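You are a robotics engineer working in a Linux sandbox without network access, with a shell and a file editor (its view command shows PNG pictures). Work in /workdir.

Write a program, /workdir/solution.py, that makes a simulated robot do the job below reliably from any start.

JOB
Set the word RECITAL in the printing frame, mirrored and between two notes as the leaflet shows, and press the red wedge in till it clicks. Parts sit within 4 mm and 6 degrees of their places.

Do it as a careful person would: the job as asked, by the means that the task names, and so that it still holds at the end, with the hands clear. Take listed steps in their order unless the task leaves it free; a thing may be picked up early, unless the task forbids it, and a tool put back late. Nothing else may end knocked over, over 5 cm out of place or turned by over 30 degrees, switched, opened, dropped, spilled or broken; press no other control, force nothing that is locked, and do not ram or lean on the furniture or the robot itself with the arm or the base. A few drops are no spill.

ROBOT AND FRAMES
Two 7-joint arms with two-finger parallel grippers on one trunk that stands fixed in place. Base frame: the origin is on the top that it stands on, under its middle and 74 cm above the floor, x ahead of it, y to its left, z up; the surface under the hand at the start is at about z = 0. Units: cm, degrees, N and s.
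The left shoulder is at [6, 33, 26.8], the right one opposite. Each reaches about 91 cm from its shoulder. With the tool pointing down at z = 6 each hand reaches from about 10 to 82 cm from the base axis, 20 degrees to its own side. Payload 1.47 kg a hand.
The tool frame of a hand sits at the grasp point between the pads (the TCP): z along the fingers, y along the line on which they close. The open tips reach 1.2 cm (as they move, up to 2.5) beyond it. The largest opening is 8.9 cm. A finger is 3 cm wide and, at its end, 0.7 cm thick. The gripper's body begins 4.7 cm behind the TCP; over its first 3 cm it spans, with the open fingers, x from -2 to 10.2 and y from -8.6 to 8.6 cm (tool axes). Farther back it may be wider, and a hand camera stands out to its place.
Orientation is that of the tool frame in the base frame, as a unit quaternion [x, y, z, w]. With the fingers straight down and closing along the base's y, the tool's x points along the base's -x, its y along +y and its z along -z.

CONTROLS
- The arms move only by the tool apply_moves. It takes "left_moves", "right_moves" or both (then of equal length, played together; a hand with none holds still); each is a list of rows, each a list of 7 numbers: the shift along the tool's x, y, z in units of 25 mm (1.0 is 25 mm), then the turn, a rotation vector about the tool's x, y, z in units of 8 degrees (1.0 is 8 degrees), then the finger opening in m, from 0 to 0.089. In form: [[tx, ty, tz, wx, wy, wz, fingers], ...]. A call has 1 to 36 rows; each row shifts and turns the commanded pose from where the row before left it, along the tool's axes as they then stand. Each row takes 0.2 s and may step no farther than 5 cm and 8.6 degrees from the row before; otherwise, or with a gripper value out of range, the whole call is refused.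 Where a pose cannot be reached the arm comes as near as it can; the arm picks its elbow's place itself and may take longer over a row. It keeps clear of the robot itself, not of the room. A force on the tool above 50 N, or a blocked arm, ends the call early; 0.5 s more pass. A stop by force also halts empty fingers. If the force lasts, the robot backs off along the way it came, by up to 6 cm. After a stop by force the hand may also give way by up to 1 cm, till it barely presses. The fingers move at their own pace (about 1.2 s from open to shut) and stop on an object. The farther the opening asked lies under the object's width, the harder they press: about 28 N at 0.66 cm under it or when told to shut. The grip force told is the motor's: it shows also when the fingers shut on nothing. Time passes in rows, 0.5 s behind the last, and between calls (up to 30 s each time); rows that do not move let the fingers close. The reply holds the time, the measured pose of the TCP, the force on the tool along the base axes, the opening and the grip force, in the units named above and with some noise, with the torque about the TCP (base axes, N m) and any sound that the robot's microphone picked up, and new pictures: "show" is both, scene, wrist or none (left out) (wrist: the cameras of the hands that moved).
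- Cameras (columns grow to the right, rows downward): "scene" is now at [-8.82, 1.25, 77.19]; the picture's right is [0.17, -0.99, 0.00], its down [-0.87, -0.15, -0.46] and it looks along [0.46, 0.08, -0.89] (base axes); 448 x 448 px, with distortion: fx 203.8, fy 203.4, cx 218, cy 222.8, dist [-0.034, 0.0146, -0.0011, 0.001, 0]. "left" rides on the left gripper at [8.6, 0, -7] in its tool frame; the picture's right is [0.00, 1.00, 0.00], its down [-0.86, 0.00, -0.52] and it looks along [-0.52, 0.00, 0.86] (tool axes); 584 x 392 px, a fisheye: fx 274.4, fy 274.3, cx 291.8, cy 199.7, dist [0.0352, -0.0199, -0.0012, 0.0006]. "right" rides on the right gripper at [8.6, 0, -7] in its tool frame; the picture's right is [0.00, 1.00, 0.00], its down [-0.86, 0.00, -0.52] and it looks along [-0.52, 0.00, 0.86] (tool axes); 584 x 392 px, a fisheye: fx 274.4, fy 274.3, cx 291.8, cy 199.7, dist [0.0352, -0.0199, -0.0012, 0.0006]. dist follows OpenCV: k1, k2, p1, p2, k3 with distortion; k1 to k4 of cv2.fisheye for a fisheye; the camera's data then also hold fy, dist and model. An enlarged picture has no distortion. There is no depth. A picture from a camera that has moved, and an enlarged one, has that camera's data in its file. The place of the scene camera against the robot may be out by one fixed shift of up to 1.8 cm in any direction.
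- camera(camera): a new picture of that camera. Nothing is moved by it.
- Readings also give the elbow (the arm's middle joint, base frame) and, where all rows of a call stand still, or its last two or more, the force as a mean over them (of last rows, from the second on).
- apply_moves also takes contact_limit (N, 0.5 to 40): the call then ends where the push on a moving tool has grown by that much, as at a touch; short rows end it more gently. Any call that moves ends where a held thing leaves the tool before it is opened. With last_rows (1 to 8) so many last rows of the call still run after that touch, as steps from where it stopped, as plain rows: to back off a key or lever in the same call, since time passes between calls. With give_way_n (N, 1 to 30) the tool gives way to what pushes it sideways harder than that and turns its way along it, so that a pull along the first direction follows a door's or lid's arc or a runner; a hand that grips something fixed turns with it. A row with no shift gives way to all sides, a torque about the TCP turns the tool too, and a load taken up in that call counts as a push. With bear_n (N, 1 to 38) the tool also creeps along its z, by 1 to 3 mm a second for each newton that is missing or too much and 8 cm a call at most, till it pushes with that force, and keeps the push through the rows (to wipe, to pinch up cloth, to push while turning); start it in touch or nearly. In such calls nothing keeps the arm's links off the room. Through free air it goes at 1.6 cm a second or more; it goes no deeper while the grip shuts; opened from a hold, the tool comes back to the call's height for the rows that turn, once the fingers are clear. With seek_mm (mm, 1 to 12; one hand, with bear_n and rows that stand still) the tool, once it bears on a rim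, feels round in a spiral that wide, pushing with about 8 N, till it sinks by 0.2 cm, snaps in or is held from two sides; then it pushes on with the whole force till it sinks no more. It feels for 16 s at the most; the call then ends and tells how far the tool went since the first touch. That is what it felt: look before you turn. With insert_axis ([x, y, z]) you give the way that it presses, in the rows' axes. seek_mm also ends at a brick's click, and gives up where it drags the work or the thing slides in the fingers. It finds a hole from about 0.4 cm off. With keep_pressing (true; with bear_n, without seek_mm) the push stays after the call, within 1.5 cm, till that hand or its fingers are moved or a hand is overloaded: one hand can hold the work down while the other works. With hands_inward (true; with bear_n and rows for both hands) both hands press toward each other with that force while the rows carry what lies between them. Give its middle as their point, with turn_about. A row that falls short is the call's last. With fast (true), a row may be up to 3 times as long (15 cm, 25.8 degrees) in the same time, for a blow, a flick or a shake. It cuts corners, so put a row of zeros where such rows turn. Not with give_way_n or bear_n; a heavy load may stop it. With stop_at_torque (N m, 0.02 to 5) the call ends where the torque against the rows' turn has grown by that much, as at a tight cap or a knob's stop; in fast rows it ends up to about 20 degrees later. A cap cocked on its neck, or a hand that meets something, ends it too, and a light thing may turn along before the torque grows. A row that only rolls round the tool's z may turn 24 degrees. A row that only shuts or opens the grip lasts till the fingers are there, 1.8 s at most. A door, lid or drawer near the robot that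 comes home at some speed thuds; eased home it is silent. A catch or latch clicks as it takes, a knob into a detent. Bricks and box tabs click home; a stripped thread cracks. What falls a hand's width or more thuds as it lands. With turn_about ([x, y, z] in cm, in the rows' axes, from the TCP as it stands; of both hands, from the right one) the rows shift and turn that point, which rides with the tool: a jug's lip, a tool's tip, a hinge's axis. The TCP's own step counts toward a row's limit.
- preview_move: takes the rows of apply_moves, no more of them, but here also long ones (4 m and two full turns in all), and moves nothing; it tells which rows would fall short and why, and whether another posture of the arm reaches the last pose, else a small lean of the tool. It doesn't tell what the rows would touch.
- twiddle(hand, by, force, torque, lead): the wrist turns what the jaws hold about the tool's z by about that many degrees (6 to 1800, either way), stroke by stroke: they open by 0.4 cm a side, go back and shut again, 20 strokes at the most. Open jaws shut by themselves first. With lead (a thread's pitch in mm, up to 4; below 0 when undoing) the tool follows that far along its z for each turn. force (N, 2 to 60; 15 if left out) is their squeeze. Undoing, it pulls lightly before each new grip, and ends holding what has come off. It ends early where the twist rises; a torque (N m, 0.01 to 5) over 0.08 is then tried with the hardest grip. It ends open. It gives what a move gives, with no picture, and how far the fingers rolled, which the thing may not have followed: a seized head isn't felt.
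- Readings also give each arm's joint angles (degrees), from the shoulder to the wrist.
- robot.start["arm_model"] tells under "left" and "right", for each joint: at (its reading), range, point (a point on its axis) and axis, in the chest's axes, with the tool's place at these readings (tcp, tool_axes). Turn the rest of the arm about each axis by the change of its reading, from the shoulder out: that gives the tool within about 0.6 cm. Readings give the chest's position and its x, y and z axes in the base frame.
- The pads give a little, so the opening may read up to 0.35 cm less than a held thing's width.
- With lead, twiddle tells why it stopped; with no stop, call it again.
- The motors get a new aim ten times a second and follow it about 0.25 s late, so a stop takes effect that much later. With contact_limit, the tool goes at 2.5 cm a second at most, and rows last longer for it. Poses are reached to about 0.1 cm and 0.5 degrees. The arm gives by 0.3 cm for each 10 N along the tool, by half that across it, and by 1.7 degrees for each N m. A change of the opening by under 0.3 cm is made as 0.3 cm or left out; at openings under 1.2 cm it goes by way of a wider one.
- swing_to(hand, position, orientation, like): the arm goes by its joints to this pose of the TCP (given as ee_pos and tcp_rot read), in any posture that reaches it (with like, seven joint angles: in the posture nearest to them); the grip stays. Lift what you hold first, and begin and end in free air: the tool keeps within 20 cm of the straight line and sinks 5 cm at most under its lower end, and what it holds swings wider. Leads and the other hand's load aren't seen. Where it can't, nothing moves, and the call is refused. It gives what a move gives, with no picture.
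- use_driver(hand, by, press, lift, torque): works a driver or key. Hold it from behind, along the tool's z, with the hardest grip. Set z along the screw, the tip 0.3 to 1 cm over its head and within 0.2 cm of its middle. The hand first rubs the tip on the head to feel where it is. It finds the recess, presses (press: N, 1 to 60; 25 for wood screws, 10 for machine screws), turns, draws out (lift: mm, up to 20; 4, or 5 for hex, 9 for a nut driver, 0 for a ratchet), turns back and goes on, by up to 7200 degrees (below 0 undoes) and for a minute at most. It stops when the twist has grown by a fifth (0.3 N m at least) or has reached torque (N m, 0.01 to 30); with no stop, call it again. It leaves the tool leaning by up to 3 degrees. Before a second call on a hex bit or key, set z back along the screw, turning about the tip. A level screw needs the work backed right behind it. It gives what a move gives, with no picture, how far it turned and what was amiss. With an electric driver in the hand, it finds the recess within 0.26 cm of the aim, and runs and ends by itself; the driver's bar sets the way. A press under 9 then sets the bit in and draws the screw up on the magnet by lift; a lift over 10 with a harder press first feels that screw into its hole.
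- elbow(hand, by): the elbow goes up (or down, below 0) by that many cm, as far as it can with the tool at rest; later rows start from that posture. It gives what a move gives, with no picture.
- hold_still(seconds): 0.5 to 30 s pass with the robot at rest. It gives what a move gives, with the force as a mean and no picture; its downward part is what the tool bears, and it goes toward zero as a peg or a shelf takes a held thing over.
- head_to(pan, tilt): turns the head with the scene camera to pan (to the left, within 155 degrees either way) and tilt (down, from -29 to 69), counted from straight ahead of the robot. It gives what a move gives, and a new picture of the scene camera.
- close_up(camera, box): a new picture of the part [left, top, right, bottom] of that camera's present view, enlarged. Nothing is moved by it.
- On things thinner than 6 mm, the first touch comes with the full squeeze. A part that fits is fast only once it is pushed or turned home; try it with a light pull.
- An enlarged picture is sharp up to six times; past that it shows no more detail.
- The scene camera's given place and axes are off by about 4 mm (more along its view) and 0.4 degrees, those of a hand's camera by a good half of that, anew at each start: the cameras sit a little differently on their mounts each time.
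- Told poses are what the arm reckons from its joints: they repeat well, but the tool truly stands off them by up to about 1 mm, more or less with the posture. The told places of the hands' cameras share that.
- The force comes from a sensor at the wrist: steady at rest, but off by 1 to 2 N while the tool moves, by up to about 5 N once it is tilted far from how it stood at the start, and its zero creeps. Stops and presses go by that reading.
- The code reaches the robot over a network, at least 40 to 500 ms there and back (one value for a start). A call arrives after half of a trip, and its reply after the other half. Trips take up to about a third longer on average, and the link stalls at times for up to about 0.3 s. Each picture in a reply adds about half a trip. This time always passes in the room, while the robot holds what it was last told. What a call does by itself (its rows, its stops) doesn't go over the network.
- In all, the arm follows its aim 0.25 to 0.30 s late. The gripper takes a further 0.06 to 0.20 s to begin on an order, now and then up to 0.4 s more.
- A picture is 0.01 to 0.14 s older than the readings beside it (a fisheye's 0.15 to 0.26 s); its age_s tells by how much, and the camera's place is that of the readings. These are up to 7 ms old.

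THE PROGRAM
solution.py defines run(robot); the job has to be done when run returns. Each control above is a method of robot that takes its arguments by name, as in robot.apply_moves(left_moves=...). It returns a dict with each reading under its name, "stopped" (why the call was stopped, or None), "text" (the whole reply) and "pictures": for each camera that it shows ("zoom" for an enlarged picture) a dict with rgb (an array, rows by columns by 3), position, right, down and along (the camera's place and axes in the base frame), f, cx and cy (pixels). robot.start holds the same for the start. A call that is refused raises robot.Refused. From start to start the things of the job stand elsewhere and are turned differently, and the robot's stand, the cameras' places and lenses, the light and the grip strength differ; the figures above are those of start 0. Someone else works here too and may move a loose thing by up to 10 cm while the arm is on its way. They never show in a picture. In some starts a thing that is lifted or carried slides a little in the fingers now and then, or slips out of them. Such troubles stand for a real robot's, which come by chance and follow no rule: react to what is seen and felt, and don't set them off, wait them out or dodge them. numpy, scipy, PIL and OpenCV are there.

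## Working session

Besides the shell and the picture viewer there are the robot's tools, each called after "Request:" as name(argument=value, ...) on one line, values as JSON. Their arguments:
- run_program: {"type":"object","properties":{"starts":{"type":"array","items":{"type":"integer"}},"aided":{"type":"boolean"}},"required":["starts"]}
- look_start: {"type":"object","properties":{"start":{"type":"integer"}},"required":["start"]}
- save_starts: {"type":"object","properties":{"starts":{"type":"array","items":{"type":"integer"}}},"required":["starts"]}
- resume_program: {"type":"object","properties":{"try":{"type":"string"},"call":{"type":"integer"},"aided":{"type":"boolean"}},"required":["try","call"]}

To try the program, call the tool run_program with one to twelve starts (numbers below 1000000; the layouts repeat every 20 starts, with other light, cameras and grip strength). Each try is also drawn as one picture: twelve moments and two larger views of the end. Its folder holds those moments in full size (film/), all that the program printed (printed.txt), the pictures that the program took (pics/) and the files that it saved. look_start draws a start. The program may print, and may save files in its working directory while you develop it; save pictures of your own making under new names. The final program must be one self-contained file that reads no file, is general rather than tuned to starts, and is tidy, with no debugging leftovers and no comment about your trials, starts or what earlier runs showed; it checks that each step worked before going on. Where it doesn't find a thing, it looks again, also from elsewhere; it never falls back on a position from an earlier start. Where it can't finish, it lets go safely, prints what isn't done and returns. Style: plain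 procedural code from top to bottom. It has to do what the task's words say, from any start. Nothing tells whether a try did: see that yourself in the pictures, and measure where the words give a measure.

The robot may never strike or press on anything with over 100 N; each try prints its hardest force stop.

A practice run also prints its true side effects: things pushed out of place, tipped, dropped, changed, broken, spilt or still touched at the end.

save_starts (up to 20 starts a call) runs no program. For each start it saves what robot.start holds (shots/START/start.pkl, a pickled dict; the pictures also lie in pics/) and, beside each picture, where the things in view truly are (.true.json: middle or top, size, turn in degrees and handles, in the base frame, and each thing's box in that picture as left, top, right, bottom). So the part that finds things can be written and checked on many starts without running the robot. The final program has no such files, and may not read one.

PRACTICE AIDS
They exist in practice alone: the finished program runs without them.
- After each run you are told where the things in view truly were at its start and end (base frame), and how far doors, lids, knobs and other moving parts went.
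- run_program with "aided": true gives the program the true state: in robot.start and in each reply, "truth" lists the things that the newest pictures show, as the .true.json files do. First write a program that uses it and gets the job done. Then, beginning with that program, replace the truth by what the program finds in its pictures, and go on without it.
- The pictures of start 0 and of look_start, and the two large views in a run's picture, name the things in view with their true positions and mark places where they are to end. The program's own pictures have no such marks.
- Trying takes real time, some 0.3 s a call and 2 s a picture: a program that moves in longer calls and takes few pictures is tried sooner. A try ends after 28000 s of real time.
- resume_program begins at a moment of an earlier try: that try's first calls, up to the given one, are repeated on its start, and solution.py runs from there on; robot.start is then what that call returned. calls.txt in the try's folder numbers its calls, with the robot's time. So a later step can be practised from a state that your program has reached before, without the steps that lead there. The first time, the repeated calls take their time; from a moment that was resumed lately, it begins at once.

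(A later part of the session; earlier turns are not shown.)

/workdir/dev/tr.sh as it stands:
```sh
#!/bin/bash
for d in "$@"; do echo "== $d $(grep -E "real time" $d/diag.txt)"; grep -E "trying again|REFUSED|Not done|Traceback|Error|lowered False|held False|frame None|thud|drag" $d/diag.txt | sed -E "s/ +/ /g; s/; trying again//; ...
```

Request:
run_program(starts=[3,6,10,19], aided=true)

```text
start 3: the program ran to its end; ended at 705 s after 473 calls; force stops 0; side effects: none; picture: runs/017_start3/film.png
truly, at the start (base frame, cm): printing frame middle [25.1, -4.1, 0.8], turned 24.0 degrees; music note block middle [32.0, 31.5, 0.9], turned 78.0 degrees; letter l block middle [33.3, -21.1, 1.5], turned -49.0 degrees; letter a block middle [25.7, 16.1, 1.8], turned 65.0 degrees; letter t block middle [16.3, 19.6, 1.2], turned -175.0 degrees; letter i block middle [38.3, 30.0, 1.5], turned 132.0 degrees; letter c block middle [22.8, -25.8, 1.8], turned -80.0 degrees; letter e block middle [21.5, -41.0, 1.1], turned 11.0 degrees; letter r block middle [40.8, 10.2, 1.8], turned 101.0 degrees; music note block middle [39.3, -36.5, 1.8], turned 165.0 degrees; red locking wedge middle [29.3, -34.5, 1.4], turned 166.0 degrees; second type board middle [34.1, -31.7, 0.3], turned -83.0 degrees; type setting leaflet middle [63.1, -6.9, 13.3], turned -88.0 degrees; letter f block middle [34.2, 15.6, 1.8], turned -95.0 degrees; first type board middle [34.6, 19.6, 0.3], turned -95.0 degrees; blue paint bottle middle [68.0, 23.1, 7.8], turned -68.0 degrees
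truly, at the end (base frame, cm): printing frame middle [25.1, -4.1, 0.8], turned 24.0 degrees; music note block middle [31.9, -0.5, 1.9], turned 24.0 degrees; letter l block middle [17.9, -6.9, 1.9], turned 24.0 degrees; letter a block middle [20.1, -5.9, 1.9], turned 24.0 degrees; letter t block middle [22.6, -4.7, 1.9], turned 24.0 degrees; letter i block middle [24.3, -4.0, 1.9], turned 24.0 degrees; letter c block middle [25.9, -3.2, 1.9], turned 24.0 degrees; letter e block middle [27.9, -2.3, 1.9], turned 24.0 degrees; letter r block middle [30.0, -1.3, 1.9], turned 24.0 degrees; music note block middle [16.2, -7.6, 1.9], turned 24.0 degrees; red locking wedge middle [33.6, 0.3, 2.4], turned 25.0 degrees
truly, parts that move: closet door slides from 0 (shut) to 880 (open) mm: 880 at the start, 880 to 880 on the way, 880 at the end
Done: the row is set and the wedge has clicked.

start 6: the program ran to its end; ended at 828 s after 514 calls; force stops 0; side effects: none; picture: runs/017_start6/film.png
truly, at the start (base frame, cm): printing frame middle [23.9, -5.1, 0.8], turned 95.0 degrees; music note block middle [30.1, 29.5, 1.8], turned 173.0 degrees; letter l block middle [39.9, -26.8, 1.8], turned -59.0 degrees; letter a block middle [38.0, 16.1, 1.8], turned -68.0 degrees; letter t block middle [17.2, 26.7, 1.8], turned -153.0 degrees; letter i block middle [35.5, 21.3, 1.8], turned -162.0 degrees; letter c block middle [21.1, -33.4, 1.8], turned -23.0 degrees; letter e block middle [34.5, -31.5, 1.8], turned -10.0 degrees; letter r block middle [24.6, 19.8, 1.8], turned 165.0 degrees; music note block middle [40.8, -19.3, 0.9], turned 33.0 degrees; red locking wedge middle [28.2, -22.7, 1.3], turned 97.0 degrees; second type board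 middle [31.0, -32.4, 0.3], turned -83.0 degrees; type setting leaflet middle [59.1, -16.6, 13.3], turned -92.0 degrees; letter f block middle [30.4, 19.1, 1.8], turned -74.0 degrees; first type board middle [29.3, 22.9, 0.3], turned -74.0 degrees; blue paint bottle middle [63.0, 23.1, 7.8], turned -68.0 degrees
truly, at the end (base frame, cm): printing frame middle [23.9, -5.2, 0.8], turned 95.0 degrees; music note block middle [24.2, -14.7, 1.9], turned 95.0 degrees; letter l block middle [24.1, -12.8, 1.9], turned 95.0 degrees; letter a block middle [23.8, -10.5, 1.9], turned 95.0 degrees; letter t block middle [23.6, -7.8, 1.9], turned 95.0 degrees; letter i block middle [23.4, -5.9, 1.9], turned -85.0 degrees; letter c block middle [23.3, -4.1, 1.9], turned 95.0 degrees; letter e block middle [23.0, -1.9, 1.9], turned 95.0 degrees; letter r block middle [22.8, 0.4, 1.9], turned 95.0 degrees; music note block middle [22.6, 2.4, 1.9], turned 95.0 degrees; red locking wedge middle [22.5, 4.3, 2.4], turned 95.0 degrees
Done: the row is set and the wedge has clicked.

start 10: the program ran to its end; ended at 581 s after 407 calls; force stops 0; side effects: none; picture: runs/017_start10/film.png
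truly, at the start (base frame, cm): printing frame middle [27.9, -6.3, 0.8], turned 149.0 degrees; music note block middle [37.0, 21.7, 1.8], turned 149.0 degrees; letter l block middle [36.7, -37.0, 1.8], turned 139.0 degrees; letter a block middle [45.0, 17.0, 1.7], turned -140.0 degrees; letter t block middle [16.0, 22.1, 1.2], turned -103.0 degrees; letter i block middle [45.3, 29.5, 1.6], turned 80.0 degrees; letter c block middle [42.6, -21.2, 1.8], turned -131.0 degrees; letter e block middle [45.0, -36.5, 1.7], turned 93.0 degrees; letter r block middle [21.4, 13.6, 1.5], turned 86.0 degrees; music note block middle [25.6, -24.3, 1.8], turned 173.0 degrees; red locking wedge middle [26.1, -32.5, 2.3], turned -87.0 degrees; type setting leaflet middle [61.1, -8.6, 13.3], turned -90.0 degrees; second type board middle [33.1, -28.2, 0.3], turned -87.0 degrees; letter f block middle [33.5, 16.5, 1.8], turned -90.0 degrees; first type board middle [33.5, 20.5, 0.3], turned -90.0 degrees; blue paint bottle middle [68.0, 23.1, 7.8], turned -68.0 degrees
truly, at the end (base frame, cm): printing frame middle [27.9, -6.3, 0.8], turned 149.0 degrees; music note block middle [35.7, -11.7, 1.9], turned 149.0 degrees; letter l block middle [34.2, -10.7, 1.9], turned 149.0 degrees; letter a block middle [32.1, -9.5, 1.9], turned 149.0 degrees; letter t block middle [29.8, -8.0, 1.9], turned 149.0 degrees; letter i block middle [28.2, -7.0, 1.9], turned -31.0 degrees; letter c block middle [26.7, -6.1, 1.9], turned 149.0 degrees; letter e block middle [24.8, -5.0, 1.9], turned 149.0 degrees; letter r block middle [22.8, -3.8, 1.9], turned 149.0 degrees; music note block middle [21.1, -2.7, 1.9], turned 149.0 degrees; red locking wedge middle [19.5, -1.7, 2.4], turned -31.0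 degrees
Done: the row is set and the wedge has clicked.

start 19: the program ran to its end; ended at 650 s after 419 calls; force stops 0; side effects: none; picture: runs/017_start19/film.png
truly, at the start (base frame, cm): printing frame middle [22.7, 15.0, 0.8], turned -168.0 degrees; music note block middle [29.5, 36.7, 1.8], turned -43.0 degrees; letter l block middle [28.3, -10.1, 1.8], turned -123.0 degrees; letter a block middle [17.5, 35.5, 1.7], turned 28.0 degrees; letter t block middle [6.3, 57.6, 1.2], turned -91.0 degrees; letter i block middle [37.7, 52.7, 1.8], turned 148.0 degrees; letter c block middle [29.0, 3.6, 1.8], turned -108.0 degrees; letter e block middle [37.7, -4.1, 1.8], turned 156.0 degrees; letter r block middle [23.2, 37.2, 1.8], turned -173.0 degrees; music note block middle [20.7, -13.4, 1.8], turned 122.0 degrees; red locking wedge middle [20.9, -3.7, 1.4], turned 178.0 degrees; type setting leaflet middle [54.3, 14.0, 13.3], turned -83.0 degrees; second type board middle [28.5, -5.5, 0.3], turned -90.0 degrees; first type board middle [28.5, 45.5, 0.3], turned -90.0 degrees
truly, at the end (base frame, cm): printing frame middle [22.7, 15.0, 0.8], turned -168.0 degrees; music note block middle [32.1, 16.6, 1.9], turned -168.0 degrees; letter l block middle [30.3, 16.2, 1.9], turned -168.0 degrees; letter a block middle [28.0, 15.7, 1.9], turned -168.0 degrees; letter t block middle [25.3, 15.1, 1.9], turned -168.0 degrees; letter i block middle [23.4, 14.7, 1.9], turned 12.0 degrees; letter c block middle [21.8, 14.3, 1.9], turned -168.0 degrees; letter e block middle [19.6, 13.9, 1.9], turned -168.0 degrees; letter r block middle [17.3, 13.4, 1.9], turned -168.0 degrees; music note block middle [15.3, 12.9, 1.9], turned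 -168.0 degrees; red locking wedge middle [13.5, 12.5, 2.4], turned -169.0 degrees; closet door middle [-2.3, -51.6, 31.7], slid to 88.0 (shut 0.0, open 88.0)
truly, parts that move: closet door slides from 0 (shut) to 880 (open) mm: 880 at the start, 880 to 880 on the way, 880 at the end
Done: the row is set and the wedge has clicked.
```

```bash
cd /workdir; dev/tr.sh runs/017_*; grep -h layout runs/017_*/diag.txt
```

```text
== runs/017_start10 [407 581] real time 558
      1 [113 165] A: the fingers did not close on it
      1 [131 192] A: it has slipped out
== runs/017_start19 [419 650] real time 611
== runs/017_start3 [473 705] real time 675
      1 [84 119] L: the fingers did not close on it
      1 [272 410] E: it has slipped out
== runs/017_start6 [514 828] real time 805
      1 [118 193] lowered False [ 0.35 -0.14 6.93] z 11.18 [0.1, -0.7, -0.2]
      1 [162 261] lowered False [ 0.35 -0.19 7.11] z 11.17 [0.7, -0.5, -0.5]
      1 [249 402] lowered False [ 0.45 -0.14 7.09] z 11.17 [0.0, -0.3, 0.2]
      1 [296 473] lowered False [ 0.29 -0.18 7.06] z 11.17 [0.0, 0.1, -0.1]
[16 26] layout ['[27.6 -6.4] 148.0 0.72', '[61.2  -8.87] -90.7 0.59', '[33.   20.27] -0.6 0.38', '[ 33.   -28.23] 2.8 0.38']
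[17 27] layout ['[22.27 14.67] -166.7 0.55', '[54.   13.89] -82.7 0.59', '[28. 45.] -1.1 0.34', '[27.83 -6.  ] -0.6 0.40']
[16 24] layout ['[24.67 -4.4 ] 24.7 0.68', '[62.89 -7.18] -87.7 0.59', '[34.   19.43] -5.0 0.35', '[ 33.67 -32.23] 7.2 0.37']
[16 27] layout ['[24.13 -5.33] 95.3 0.69', '[ 59.33 -16.87] -92.7 0.59', '[29.67 22.83] 14.4 0.40', '[ 30.83 -32.5 ] 7.8 0.36']
```

Request:
run_program(starts=[11,12,13,14,16,17,18,28], aided=true)

```text
start 11: the program ran to its end; ended at 592 s after 375 calls; force stops 0; side effects: none; picture: runs/018_start11/film.png
truly, at the start (base frame, cm): printing frame middle [27.2, -3.5, 0.8], turned 55.0 degrees; music note block middle [29.4, 27.4, 1.8], turned -16.0 degrees; letter l block middle [26.6, -26.1, 1.8], turned 171.0 degrees; letter a block middle [43.8, 18.2, 1.8], turned 11.0 degrees; letter t block middle [16.8, 21.1, 1.2], turned -13.0 degrees; letter i block middle [30.4, 12.6, 1.8], turned -48.0 degrees; letter c block middle [39.2, -21.5, 1.8], turned 162.0 degrees; letter e block middle [33.1, -41.0, 1.2], turned 39.0 degrees; letter r block middle [22.2, 11.5, 1.6], turned -20.0 degrees; music note block middle [44.5, -29.2, 1.8], turned -176.0 degrees; red locking wedge middle [28.7, -32.9, 1.4], turned -161.0 degrees; type setting leaflet middle [59.4, -4.6, 13.3], turned -93.0 degrees; letter f block middle [33.7, 16.9, 1.8], turned -87.0 degrees; first type board middle [33.5, 20.8, 0.3], turned -87.0 degrees; blue paint bottle middle [68.0, 23.1, 7.8], turned -68.0 degrees; second type board middle [34.4, -27.2, 0.3], turned -87.0 degrees
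truly, at the end (base frame, cm): printing frame middle [27.2, -3.5, 0.8], turned 55.0 degrees; music note block middle [31.2, 3.1, 1.9], turned 55.0 degrees; letter l block middle [22.4, -9.5, 1.9], turned 55.0 degrees; letter a block middle [23.8, -7.5, 1.9], turned 55.0 degrees; letter t block middle [25.3, -5.3, 1.9], turned 55.0 degrees; letter i block middle [26.4, -3.7, 1.9], turned 55.0 degrees; letter c block middle [27.4, -2.3, 1.9], turned 55.0 degrees; letter e block middle [28.7, -0.5, 1.9], turned 55.0 degrees; letter r block middle [30.0, 1.4, 1.9], turned 55.0 degrees; music note block middle [21.4, -11.0, 1.9], turned 55.0 degrees; red locking wedge middle [32.2, 4.6, 2.4], turned -126.0 degrees
Done: the row is set and the wedge has clicked.

start 12: the program ran to its end; ended at 648 s after 446 calls; force stops 0; side effects: none; picture: runs/018_start12/film.png
truly, at the start (base frame, cm): printing frame middle [20.3, -8.9, 0.8], turned 125.0 degrees; music note block middle [36.0, 6.1, 1.8], turned -112.0 degrees; letter l block middle [32.7, -44.4, 1.8], turned -6.0 degrees; letter a block middle [40.6, 12.2, 1.5], turned 175.0 degrees; letter t block middle [6.8, 20.9, 1.2], turned -63.0 degrees; letter i block middle [33.3, 23.4, 1.8], turned -70.0 degrees; letter c block middle [27.6, -25.0, 1.6], turned 146.0 degrees; letter e block middle [25.9, -37.9, 1.8], turned 98.0 degrees; letter r block middle [19.4, 8.7, 1.8], turned -70.0 degrees; music note block middle [19.6, -24.7, 1.6], turned -18.0 degrees; red locking wedge middle [25.1, -32.6, 1.4], turned 77.0 degrees; type setting leaflet middle [54.8, -16.4, 13.3], turned -87.0 degrees; blue paint bottle middle [63.0, 18.1, 7.8], turned -68.0 degrees; second type board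 middle [28.1, -35.2, 0.3], turned -93.0 degrees; letter f block middle [28.5, 11.5, 1.8], turned -90.0 degrees; first type board middle [28.5, 15.5, 0.3], turned -90.0 degrees
truly, at the end (base frame, cm): printing frame middle [20.3, -8.9, 0.8], turned 125.0 degrees; music note block middle [25.4, -16.9, 1.9], turned 125.0 degrees; letter l block middle [24.3, -15.5, 1.9], turned 125.0 degrees; letter a block middle [22.9, -13.5, 1.9], turned 125.0 degrees; letter t block middle [21.4, -11.3, 1.9], turned 125.0 degrees; letter i block middle [20.3, -9.7, 1.9], turned -55.0 degrees; letter c block middle [19.3, -8.3, 1.9], turned 125.0 degrees; letter e block middle [18.0, -6.5, 1.9], turned 125.0 degrees; letter r block middle [16.7, -4.6, 1.9], turned 125.0 degrees; music note block middle [15.5, -2.9, 1.9], turned 125.0 degrees; red locking wedge middle [14.4, -1.3, 2.4], turned -55.0 degrees
Done: the row is set and the wedge has clicked.

start 13: the program ran to its end; ended at 534 s after 384 calls; force stops 0; side effects: none; picture: runs/018_start13/film.png
truly, at the start (base frame, cm): printing frame middle [25.1, -3.1, 0.8], turned -30.0 degrees; music note block middle [33.2, 35.9, 1.8], turned 124.0 degrees; letter l block middle [37.1, -33.1, 1.8], turned -18.0 degrees; letter a block middle [43.7, 30.5, 1.8], turned -141.0 degrees; letter t block middle [26.7, 30.1, 1.8], turned 15.0 degrees; letter i block middle [29.1, 16.2, 1.5], turned -137.0 degrees; letter c block middle [25.1, -15.7, 1.8], turned -123.0 degrees; letter e block middle [20.9, -34.2, 1.2], turned -2.0 degrees; letter r block middle [34.5, 15.2, 1.5], turned -30.0 degrees; music note block middle [45.2, -23.8, 1.5], turned -111.0 degrees; red locking wedge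 middle [28.6, -27.2, 1.4], turned 150.0 degrees; type setting leaflet middle [62.0, -7.7, 13.3], turned -96.0 degrees; second type board middle [33.0, -24.1, 0.3], turned -86.0 degrees; letter f block middle [36.1, 22.7, 1.8], turned -89.0 degrees; first type board middle [36.0, 26.7, 0.3], turned -89.0 degrees; blue paint bottle middle [68.0, 28.1, 7.8], turned -68.0 degrees
truly, at the end (base frame, cm): printing frame middle [25.1, -3.1, 0.8], turned -30.0 degrees; music note block middle [32.0, -6.5, 1.9], turned -30.0 degrees; letter l block middle [18.7, 1.2, 1.9], turned -30.0 degrees; letter a block middle [20.8, 0.0, 1.9], turned -30.0 degrees; letter t block middle [23.1, -1.4, 1.9], turned -30.0 degrees; letter i block middle [24.8, -2.3, 1.9], turned -30.0 degrees; letter c block middle [26.3, -3.2, 1.9], turned -30.0 degrees; letter e block middle [28.2, -4.3, 1.9], turned -30.0 degrees; letter r block middle [30.2, -5.5, 1.9], turned -30.0 degrees; music note block middle [17.2, 2.2, 1.9], turned -30.0 degrees; red locking wedge middle [33.6, -7.4, 2.4], turned -30.0 degrees
Done: the row is set and the wedge has clicked.

start 14: the program ran to its end; ended at 607 s after 425 calls; force stops 0; side effects: none; picture: runs/018_start14/film.png
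truly, at the start (base frame, cm): printing frame middle [20.2, -6.5, 0.8], turned -134.0 degrees; music note block middle [23.0, 24.9, 1.8], turned -23.0 degrees; letter l block middle [19.1, -22.6, 1.8], turned -65.0 degrees; letter a block middle [38.4, 22.2, 1.8], turned 17.0 degrees; letter t block middle [17.9, 24.0, 1.8], turned 71.0 degrees; letter i block middle [34.2, 9.8, 1.5], turned -142.0 degrees; letter c block middle [32.5, -32.0, 1.8], turned -129.0 degrees; letter e block middle [38.3, -30.3, 1.8], turned -49.0 degrees; letter r block middle [16.9, 9.6, 1.5], turned 101.0 degrees; music note block middle [32.2, -23.1, 1.8], turned 130.0 degrees; red locking wedge middle [24.0, -32.5, 1.4], turned -91.0 degrees; type setting leaflet middle [59.3, -9.4, 13.3], turned -88.0 degrees; orange jotter middle [56.5, -61.5, 1.8], turned -95.0 degrees; black jotter middle [56.5, -61.5, 0.6], turned -87.0 degrees; second type board middle [29.6, -30.9, 0.3], turned -84.0 degrees; letter f block middle [28.5, 16.5, 1.8], turned -90.0 degrees
truly, at the end (base frame, cm): printing frame middle [20.2, -6.5, 0.8], turned -134.0 degrees; music note block middle [15.1, -12.3, 1.9], turned -134.0 degrees; letter l block middle [25.9, -1.4, 1.9], turned -134.0 degrees; letter a block middle [24.2, -3.1, 1.9], turned -134.0 degrees; letter t block middle [22.3, -5.0, 1.9], turned -134.0 degrees; letter i block middle [21.0, -6.4, 1.9], turned -134.0 degrees; letter c block middle [19.8, -7.6, 1.9], turned -134.0 degrees; letter e block middle [18.2, -9.2, 1.9], turned -134.0 degrees; letter r block middle [16.6, -10.8, 1.9], turned -134.0 degrees; music note block middle [27.2, 0.0, 1.9], turned -134.0 degrees; red locking wedge middle [13.9, -13.7, 2.4], turned -134.0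 degrees
Done: the row is set and the wedge has clicked.

start 16: the program ran to its end; ended at 641 s after 411 calls; force stops 0; side effects: none; picture: runs/018_start16/film.png
truly, at the start (base frame, cm): printing frame middle [21.0, -4.5, 0.8], turned -54.0 degrees; music note block middle [34.2, 13.0, 1.8], turned 131.0 degrees; letter l block middle [35.1, -40.4, 1.6], turned 115.0 degrees; letter a block middle [35.5, 22.4, 1.8], turned -28.0 degrees; letter t block middle [18.0, 27.4, 1.8], turned 148.0 degrees; letter i block middle [26.8, 28.3, 1.8], turned 100.0 degrees; letter c block middle [17.6, -25.6, 1.8], turned 46.0 degrees; letter e block middle [39.2, -29.9, 1.8], turned -90.0 degrees; letter r block middle [18.4, 14.2, 1.6], turned -106.0 degrees; music note block middle [28.5, -24.9, 1.8], turned -109.0 degrees; red locking wedge middle [27.4, -19.9, 1.3], turned 88.0 degrees; second type board middle [28.3, -30.0, 0.3], turned -92.0 degrees; type setting leaflet middle [58.0, -6.8, 13.3], turned -86.0 degrees; letter f block middle [29.9, 16.8, 1.8], turned -83.0 degrees; first type board middle [29.4, 20.8, 0.3], turned -83.0 degrees; blue paint bottle middle [63.0, 23.1, 7.8], turned -68.0 degrees
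truly, at the end (base frame, cm): printing frame middle [21.0, -4.5, 0.8], turned -54.0 degrees; music note block middle [15.8, 3.5, 1.9], turned -54.0 degrees; letter l block middle [16.9, 2.0, 1.9], turned -54.0 degrees; letter a block middle [18.3, 0.1, 1.9], turned -54.0 degrees; letter t block middle [19.9, -2.1, 1.9], turned -54.0 degrees; letter i block middle [21.0, -3.7, 1.9], turned 126.0 degrees; letter c block middle [22.1, -5.0, 1.9], turned -54.0 degrees; letter e block middle [23.3, -6.9, 1.9], turned -54.0 degrees; letter r block middle [24.7, -8.7, 1.9], turned -54.0 degrees; music note block middle [26.0, -10.4, 1.9], turned -54.0 degrees; red locking wedge middle [27.0, -11.9, 2.4], turned -54.0 degrees
Done: the row is set and the wedge has clicked.

start 17: the program ran to its end; ended at 611 s after 423 calls; force stops 0; side effects: none; picture: runs/018_start17/film.png
truly, at the start (base frame, cm): printing frame middle [25.3, -3.3, 0.8], turned -8.0 degrees; music note block middle [26.9, 11.4, 1.8], turned -68.0 degrees; letter l block middle [44.3, -21.2, 1.8], turned 165.0 degrees; letter a block middle [30.7, 30.8, 1.6], turned -70.0 degrees; letter t block middle [11.6, 20.1, 1.2], turned -59.0 degrees; letter i block middle [33.0, 11.6, 1.8], turned -80.0 degrees; letter c block middle [34.6, -20.2, 1.8], turned -115.0 degrees; letter e block middle [41.5, -33.5, 1.8], turned -174.0 degrees; letter r block middle [43.5, 17.3, 1.8], turned 117.0 degrees; music note block middle [26.8, -26.5, 1.8], turned -107.0 degrees; red locking wedge middle [29.0, -31.9, 1.4], turned 87.0 degrees; second type board middle [34.0, -27.9, 0.3], turned -94.0 degrees; type setting leaflet middle [60.7, -11.6, 13.3], turned -99.0 degrees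; letter f block middle [33.5, 16.5, 1.8], turned -90.0 degrees; first type board middle [33.5, 20.5, 0.3], turned -90.0 degrees; blue paint bottle middle [68.0, 23.1, 7.8], turned -68.0 degrees
truly, at the end (base frame, cm): printing frame middle [25.3, -3.3, 0.8], turned -8.0 degrees; music note block middle [15.9, -1.5, 1.9], turned -8.0 degrees; letter l block middle [17.7, -1.7, 1.9], turned -8.0 degrees; letter a block middle [20.1, -2.0, 1.9], turned -8.0 degrees; letter t block middle [22.8, -2.4, 1.9], turned -8.0 degrees; letter i block middle [24.7, -2.7, 1.9], turned 172.0 degrees; letter c block middle [26.4, -2.9, 1.9], turned -8.0 degrees; letter e block middle [28.6, -3.3, 1.9], turned -8.0 degrees; letter r block middle [30.9, -3.5, 1.9], turned -8.0 degrees; music note block middle [32.9, -3.9, 1.9], turned -8.0 degrees; red locking wedge middle [34.8, -4.1, 2.4], turned -8.0 degrees
Done: the row is set and the wedge has clicked.

start 18: the program ran to its end; ended at 891 s after 656 calls; force stops 0; side effects: none; picture: runs/018_start18/film.png
truly, at the start (base frame, cm): printing frame middle [23.1, 0.3, 0.8], turned 128.0 degrees; music note block middle [39.3, 34.1, 1.7], turned 134.0 degrees; letter l block middle [18.2, -16.5, 1.6], turned -168.0 degrees; letter a block middle [38.4, 23.6, 1.8], turned -102.0 degrees; letter t block middle [17.6, 29.3, 1.6], turned 78.0 degrees; letter i block middle [31.3, 33.3, 1.8], turned -70.0 degrees; letter c block middle [39.3, -29.0, 1.8], turned -33.0 degrees; letter e block middle [19.6, -24.8, 1.8], turned -168.0 degrees; letter r block middle [20.1, 18.3, 1.8], turned 30.0 degrees; music note block middle [36.3, -34.9, 1.8], turned -41.0 degrees; red locking wedge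 middle [24.3, -15.7, 1.2], turned 92.0 degrees; second type board middle [29.8, -26.2, 0.3], turned -88.0 degrees; type setting leaflet middle [54.4, -0.5, 13.3], turned -86.0 degrees; letter f block middle [28.5, 21.0, 1.8], turned -95.0 degrees; first type board middle [28.9, 25.0, 0.3], turned -95.0 degrees; blue paint bottle middle [63.0, 28.1, 7.8], turned -68.0 degrees
truly, at the end (base frame, cm): printing frame middle [23.2, 0.2, 0.8], turned 128.0 degrees; music note block middle [28.6, -7.6, 1.9], turned 128.0 degrees; letter l block middle [27.5, -6.2, 1.9], turned 128.0 degrees; letter a block middle [26.0, -4.2, 1.9], turned 128.0 degrees; letter t block middle [24.3, -2.1, 1.9], turned 128.0 degrees; letter i block middle [23.2, -0.6, 1.9], turned -52.0 degrees; letter c block middle [22.1, 0.7, 1.9], turned 128.0 degrees; letter e block middle [20.7, 2.5, 1.9], turned 128.0 degrees; letter r block middle [19.3, 4.3, 1.9], turned 128.0 degrees; music note block middle [18.0, 6.0, 1.9], turned 128.0 degrees; red locking wedge middle [16.9, 7.4, 2.4], turned -52.0 degrees
Done: the row is set and the wedge has clicked.

start 28: the program ran to its end; ended at 761 s after 460 calls; force stops 0; side effects: none; picture: runs/018_start28/film.png
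truly, at the start (base frame, cm): printing frame middle [26.0, 19.0, 0.8], turned -88.0 degrees; music note block middle [37.1, 34.0, 0.9], turned -81.0 degrees; letter l block middle [33.1, 0.1, 1.8], turned 76.0 degrees; letter a block middle [36.7, 45.2, 1.8], turned 59.0 degrees; letter t block middle [6.3, 50.5, 1.2], turned 152.0 degrees; letter i block middle [35.3, 52.0, 1.8], turned 38.0 degrees; letter c block middle [20.0, -10.7, 1.8], turned 142.0 degrees; letter e block middle [41.0, -2.7, 1.4], turned -171.0 degrees; letter r block middle [17.9, 35.3, 1.6], turned 100.0 degrees; music note block middle [37.5, -11.6, 1.8], turned -54.0 degrees; red locking wedge middle [19.7, -4.9, 1.4], turned -174.0 degrees; type setting leaflet middle [57.4, 21.5, 13.3], turned -87.0 degrees; second type board middle [28.5, -5.5, 0.3], turned -90.0 degrees; letter f block middle [28.5, 41.5, 1.8], turned -90.0 degrees; first type board middle [28.5, 45.5, 0.3], turned -90.0 degrees; yellow paint bottle middle [61.8, 56.3, 7.8], turned -82.0 degrees
truly, at the end (base frame, cm): printing frame middle [26.0, 19.0, 0.8], turned -88.0 degrees; music note block middle [26.8, 11.4, 1.9], turned -88.0 degrees; letter l block middle [26.2, 26.7, 1.9], turned -88.0 degrees; letter a block middle [26.2, 24.3, 1.9], turned -88.0 degrees; letter t block middle [26.4, 21.6, 1.9], turned -88.0 degrees; letter i block middle [26.5, 19.7, 1.9], turned -88.0 degrees; letter c block middle [26.6, 18.0, 1.9], turned -88.0 degrees; letter e block middle [26.6, 15.7, 1.9], turned -88.0 degrees; letter r block middle [26.7, 13.4, 1.9], turned -88.0 degrees; music note block middle [26.1, 28.6, 1.9], turned -88.0 degrees; red locking wedge middle [26.9, 9.5, 2.4], turned -88.0 degrees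; closet door middle [-2.3, -51.6, 31.7], slid to 88.0 (shut 0.0, open 88.0)
truly, parts that move: closet door slides from 0 (shut) to 880 (open) mm: 880 at the start, 880 to 880 on the way, 880 at the end
Done: the row is set and the wedge has clicked.
```

```bash
cd /workdir; dev/tr.sh runs/018_*; sed -n '/^\[1[01][0-9] /p' runs/017_start6/diag.txt | cut -c1-250
```

```text
== runs/018_start11 [375 592] real time 643
== runs/018_start12 [446 648] real time 697
      3 [30 24] REFUSED  [ 60.17 1.13 18.95 120.15 -0.43 58.78 -66. ]
      1 [36 44] finding the work: the arm found no way
      1 [133 183] A: the fingers did not close on it
== runs/018_start13 [384 534] real time 601
      1 [159 226] T: the fingers did not close on it
== runs/018_start14 [425 607] real time 679
      1 [183 265] lowered False [ 0.39 -0.18 6.78] z 11.21 [0.1, 0.0, -0.6]
== runs/018_start16 [411 640] real time 688
== runs/018_start17 [423 611] real time 672
      1 [305 450] note: DROP
== runs/018_start18 [656 891] real time 916
      1 [400 569] wedge: it does not sit right
      3 [413 588] REFUSED  [ 58.19 18.28 39.04 122.94 -53.58 41.69 -81. ]
      1 [419 596] wedge: the arm found no way
      3 [437 620] REFUSED  [ 42.57 19.2 56.74 123.16 -37.87 46.33 -93. ]
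      1 [503 719] lowered False [0.15 0.07 5.46] z 11.21 [-0.7, 0.6, -0.3]
      1 [509 724] lowered False [ 0.06 -0.04 5.47] z 11.27 [-0.7, 0.6, 0.0]
      1 [509 724] wedge: it does not enter the slot
      1 [531 752] lowered False [ 0.15 -0.01 5.52] z 11.23 [-0.3, 0.5, 0.0]
      1 [537 757] lowered False [ 0.14 -0.05 5.49] z 11.23 [-0.4, 0.4, -0.1]
      1 [537 757] wedge: it does not enter the slot
      1 [559 784] lowered False [ 0.12 -0. 5.44] z 11.23 [-0.5, 0.5, -0.5]
      1 [565 788] lowered False [0.13 0.01 5.38] z 11.22 [-0.5, 0.7, -0.5]
      1 [565 788] wedge: it does not enter the slot
      1 [589 817] lowered False [0.19 0.03 5.49] z 11.17 [-0.7, 0.6, -0.5]
      1 [595 822] lowered False [ 0.16 -0.09 5.47] z 11.19 [-0.7, 0.7, -0.2]
      1 [595 822] wedge: it does not enter the slot
== runs/018_start28 [460 761] real time 796
[100 167] held True [-0.67  0.02  2.54] [-0.   -1.19  0.  ] planned [-0.7  -0.    2.46] width 3.39 L [ 23.96 -12.85   8.8 ] yaw 94.6 rest 0 lean 1.2 misfit -1.000 lead 0.00 TRUE [24.0, -12.8, 8.8] yaw 95.0 tilt 0
[104 173]   stopped apply_moves in row 5 (right hand):  was asked; the  [23.94, -11.76, 5.01] [0.1, -0.4, -0.1]
[107 177]   stopped apply_moves in row 5 (right hand):  was asked; the  [23.84, -11.74, 5.06] [1.0, 0.1, 0.2]
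[110 180]   stopped apply_moves in row 5 (right hand):  was asked; the  [23.96, -11.81, 5.06] [-0.3, -0.7, -0.2]
[113 184]   stopped apply_moves in row 6 (right hand):  was asked; the  [23.8, -11.81, 5.08] [2.6, 0.0, 0.7]
[116 188]   stopped apply_moves in row 4 (right hand):  was asked; the  [24.1, -11.83, 5.13] [-0.5, -0.6, 0.4]
[118 193] lowered False [ 0.35 -0.14  6.93] z 11.18 [0.1, -0.7, -0.2]
[119 193] frame (array([23.76, -4.76]), '95.13')  TRUE [23.8, -5.1, 0.8] yaw 95.0 tilt 0
```

```bash
cd /workdir && grep -E "frame|held|lowered|in slot" runs/017_start6/diag.txt | head -40 | sed -E 's/array//g; s/ +/ /g' | cut -c1-215; echo; sed -n '/^\[1[678][0-9] /p' runs/018_start14/diag.txt | sed -E 's/array//g; s/ +/ /g'| cut -c1-215
```

```text
[40 65] frame (([23.83, -5.1 ]), '94.95') [-0.08 -0.16 -0.03 0.03 -0.16 -0.05] TRUE [23.9, -5.1, 0.8] yaw 95.0 tilt 0
[53 86] frame (([23.85, -5.19]), '95.19') [ 0.01 0.25 0.17 0.06 -0.23 -0.04] TRUE [23.9, -5.1, 0.8] yaw 95.0 tilt 0
[69 113] frame (([23.82, -5.13]), '94.99') TRUE [23.9, -5.1, 0.8] yaw 95.0 tilt 0
[70 113] held True [0.81 0.04 2.5 ] [0. 1.11 0. ] planned [ 0.85 -0. 2.46] width 3.39 note [ 24.25 -14.51 8.85] yaw 95.3 rest 0 lean 0.8 misfit -1.000 lead 0.00 TRUE [24.4, -14.6, 8.9] yaw 95.0 tilt 1
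[74 122] lowered True [ 0.36 -0.01 -0.07] z 4.17 [-0.3, -0.2, 0.3]
[78 128] in slot (([ 0.09, -0.01, -0.01]), ([0.77, 0.34, 0.33])) note [ 24.15 -14.61 1.87] yaw 95.3 rest 0 lean 0.8 misfit 0.002 lead 0.00 TRUE [24.2, -14.6, 1.9] yaw 95.0 tilt 0
[99 167] frame (([23.83, -5.12]), '95.07') TRUE [23.9, -5.1, 0.8] yaw 95.0 tilt 0
[100 167] held True [-0.67 0.02 2.54] [-0. -1.19 0. ] planned [-0.7 -0. 2.46] width 3.39 L [ 23.96 -12.85 8.8 ] yaw 94.6 rest 0 lean 1.2 misfit -1.000 lead 0.00 TRUE [24.0, -12.8, 8.8] yaw 95.0 tilt 0
[118 193] lowered False [ 0.35 -0.14 6.93] z 11.18 [0.1, -0.7, -0.2]
[119 193] frame (([23.76, -4.76]), '95.13') TRUE [23.8, -5.1, 0.8] yaw 95.0 tilt 0
[120 193] held True [-0.68 0.02 2.53] [-0. -0.87 0. ] planned [-0.7 -0. 2.46] width 3.39 L [ 24.12 -12.49 8.81] yaw 95.2 rest 0 lean 0.0 misfit -1.000 lead 0.00 TRUE [24.2, -12.4, 8.8] yaw 95.0 tilt 1
[124 201] lowered True [ 0.32 -0.02 0.04] z 4.29 [0.1, -0.4, 0.6]
[128 207] in slot (([-0.03, -0.06, 0.05]), ([ 0.41, -0.33, -0.07])) L [ 24.05 -12.88 1.93] yaw 95.1 rest 0 lean 0.5 misfit 0.002 lead 0.00 TRUE [24.1, -12.8, 1.9] yaw 95.0 tilt 0
[143 235] frame (([23.83, -5.08]), '94.89') TRUE [23.9, -5.2, 0.8] yaw 95.0 tilt 0
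[144 235] held True [0.31 0.02 2.33] [-0. 0.56 0. ] planned [ 0.3 -0. 2.46] width 3.39 A [ 23.77 -10.45 9.07] yaw 95.1 rest 0 lean 0.6 misfit -1.000 lead 0.00 TRUE [23.8, -10.5, 9.0] yaw 95.0 tilt 1
[162 261] lowered False [ 0.35 -0.19 7.11] z 11.17 [0.7, -0.5, -0.5]
[163 261] frame (([23.82, -5.19]), '94.86') TRUE [23.9, -5.2, 0.8] yaw 95.0 tilt 0
[164 261] held True [0.33 0.02 2.3 ] [0. 0.75 0. ] planned [ 0.3 -0. 2.46] width 3.39 A [ 23.95 -10.1 9.01] yaw 94.8 rest 0 lean 0.2 misfit -1.000 lead 0.00 TRUE [24.0, -10.2, 9.0] yaw 95.0 tilt 0
[168 270] lowered True [0.31 0.02 0.05] z 4.09 [0.2, -0.2, 0.7]
[172 275] in slot (([0.12, 0.07, 0.01]), ([0.07, 0.03, 0.13])) A [ 23.69 -10.35 1.89] yaw 95.0 rest 0 lean 0.1 misfit 0.007 lead 0.00 TRUE [23.8, -10.4, 1.9] yaw 95.0 tilt 0
[201 329] frame (([23.83, -5.1 ]), '95.05') TRUE [23.8, -5.2, 0.8] yaw 95.0 tilt 0
[202 329] held True [0.37 0.04 2.44] [-0. 1.42 0. ] planned [ 0.4 -0. 2.46] width 3.39 T [23.56 -7.73 8.92] yaw 94.8 rest 0 lean 1.5 misfit -1.000 lead 0.00 TRUE [23.6, -7.9, 9.0] yaw 95.0 tilt 0
[209 341] lowered True [ 0.32 0.1 -0.02] z 4.15 [0.1, 0.4, 0.7]
[213 347] in slot (([0.07, 0.1 , 0.07]), ([0.43, 0.68, 0.15])) T [23.46 -7.71 1.95] yaw 95.2 rest 0 lean 0.8 misfit 0.003 lead 0.00 TRUE [23.5, -7.7, 1.9] yaw 95.0 tilt 0
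[230 376] frame (([23.81, -5.09]), '95.23') TRUE [23.8, -5.2, 0.8] yaw 95.0 tilt 0
[231 376] held True [-1.14 0.02 2.37] [-0. -1.27 -0. ] planned [-1.1 -0. 2.46] width 3.39 I [23.37 -5.94 8.99] yaw 95.1 rest 0 lean 1.4 misfit -1.000 lead 0.00 TRUE [23.4, -5.8, 9.0] yaw -85.0 tilt 0
[249 402] lowered False [ 0.45 -0.14 7.09] z 11.17 [0.0, -0.3, 0.2]
[250 402] frame (([23.86, -5.15]), '95.15') TRUE [23.8, -5.2, 0.8] yaw 95.0 tilt 0
[251 402] held True [-1.14 0.02 2.38] [ 0. -1.98 0. ] planned [-1.1 -0. 2.46] width 3.39 I [23.47 -5.43 8.96] yaw 94.9 rest 0 lean 1.0 misfit -1.000 lead 0.00 TRUE [23.5, -5.3, 9.0] yaw -85.0 tilt 1
[255 410] lowered True [0.24 0.03 0.08] z 4.15 [0.2, -0.4, 0.3]
[259 416] in slot (([-0.01, 0.05, 0.03]), ([-0.29, -0.07, 0.18])) I [23.38 -5.9 1.91] yaw 95.3 rest 0 lean 0.3 misfit 0.002 lead 0.00 TRUE [23.4, -5.8, 1.9] yaw -85.0 tilt 0
[277 447] frame (([23.82, -5.13]), '94.97') TRUE [23.8, -5.2, 0.8] yaw 95.0 tilt 0
[278 447] held True [-0.54 0.03 2.38] [-0. -0.23 -0. ] planned [-0.55 -0. 2.46] width 3.39 C [23.32 -4.11 8.97] yaw 94.9 rest 0 lean 0.1 misfit -1.000 lead 0.00 TRUE [23.3, -4.1, 9.0] yaw 95.0 tilt 0
[296 473] lowered False [ 0.29 -0.18 7.06] z 11.17 [0.0, 0.1, -0.1]
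[297 473] frame (([23.81, -5.12]), '95.00') TRUE [23.8, -5.2, 0.8] yaw 95.0 tilt 0
[298 473] held True [-0.53 0.03 2.36] [-0. -0.15 0. ] planned [-0.55 -0. 2.46] width 3.39 C [23.38 -3.83 8.96] yaw 94.6 rest 0 lean 0.4 misfit -1.000 lead 0.00 TRUE [23.4, -3.8, 8.9] yaw 95.0 tilt 1
[302 481] lowered True [ 0.34 -0.01 -0.01] z 4.08 [0.1, 0.0, 0.0]
[306 486] in slot (([ 0.01, -0.04, -0.01]), ([-0.26, 0.36, -0.03])) C [23.26 -4.13 1.87] yaw 95.0 rest 0 lean 0.4 misfit 0.001 lead 0.00 TRUE [23.2, -4.1, 1.9] yaw 95.0 tilt 0
[322 514] frame (([23.84, -5.2 ]), '95.18') TRUE [23.8, -5.2, 0.8] yaw 95.0 tilt 0
[323 514] held True [-0.57 0.02 2.4 ] [ 0. -0.89 -0. ] planned [-0.6 -0. 2.46] width 3.39 E [23.07 -1.89 8.96] yaw 94.9 rest 0 lean 0.8 misfit -1.000 lead 0.00 TRUE [23.1, -1.8, 9.0] yaw 95.0 tilt 0

[164 243] frame (([20.14, -6.64]), '-134.47') TRUE [20.2, -6.5, 0.8] yaw -134.0 tilt 0
[165 243] held True [0.37 0.03 2.7 ] [ 0. -0.16 0. ] planned [ 0.4 -0. 2.46] width 3.39 T [22.31 -5.23 8.66] yaw -134.2 rest 0 lean 0.4 misfit -1.000 lead 0.00 TRUE [22.3, -5.1, 8.6] yaw -134.0 tilt 1
[169 248] stopped apply_moves in row 5 (right hand): was asked; the [21.75, -5.6, 5.26] [0.2, -0.6, -0.2]
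[172 251] stopped apply_moves in row 6 (right hand): was asked; the [21.8, -5.69, 5.19] [-0.2, 0.2, -0.7]
[175 254] stopped apply_moves in row 6 (right hand): was asked; the [21.74, -5.58, 5.27] [0.3, -0.9, 0.1]
[178 258] stopped apply_moves in row 6 (right hand): was asked; the [21.9, -5.78, 5.35] [0.1, -0.2, -0.5]
[181 261] stopped apply_moves in row 4 (right hand): was asked; the [21.63, -5.6, 5.33] [0.6, -0.2, -0.2]
[183 265] lowered False [ 0.39 -0.18 6.78] z 11.21 [0.1, 0.0, -0.6]
[184 265] frame (([20.14, -6.61]), '-134.51') TRUE [20.2, -6.5, 0.8] yaw -134.0 tilt 0
[185 265] held True [0.34 0.05 2.73] [-0. -0.15 0. ] planned [ 0.4 -0. 2.46] width 3.39 T [21.86 -5.35 8.63] yaw -134.5 rest 0 lean 0.4 misfit -1.000 lead 0.00 TRUE [22.0, -5.2, 8.7] yaw -134.0 tilt 1
[189 269] stopped apply_moves in row 6 (right hand): was asked; the [21.79, -5.58, 5.19] [0.3, -0.2, -0.5]
```

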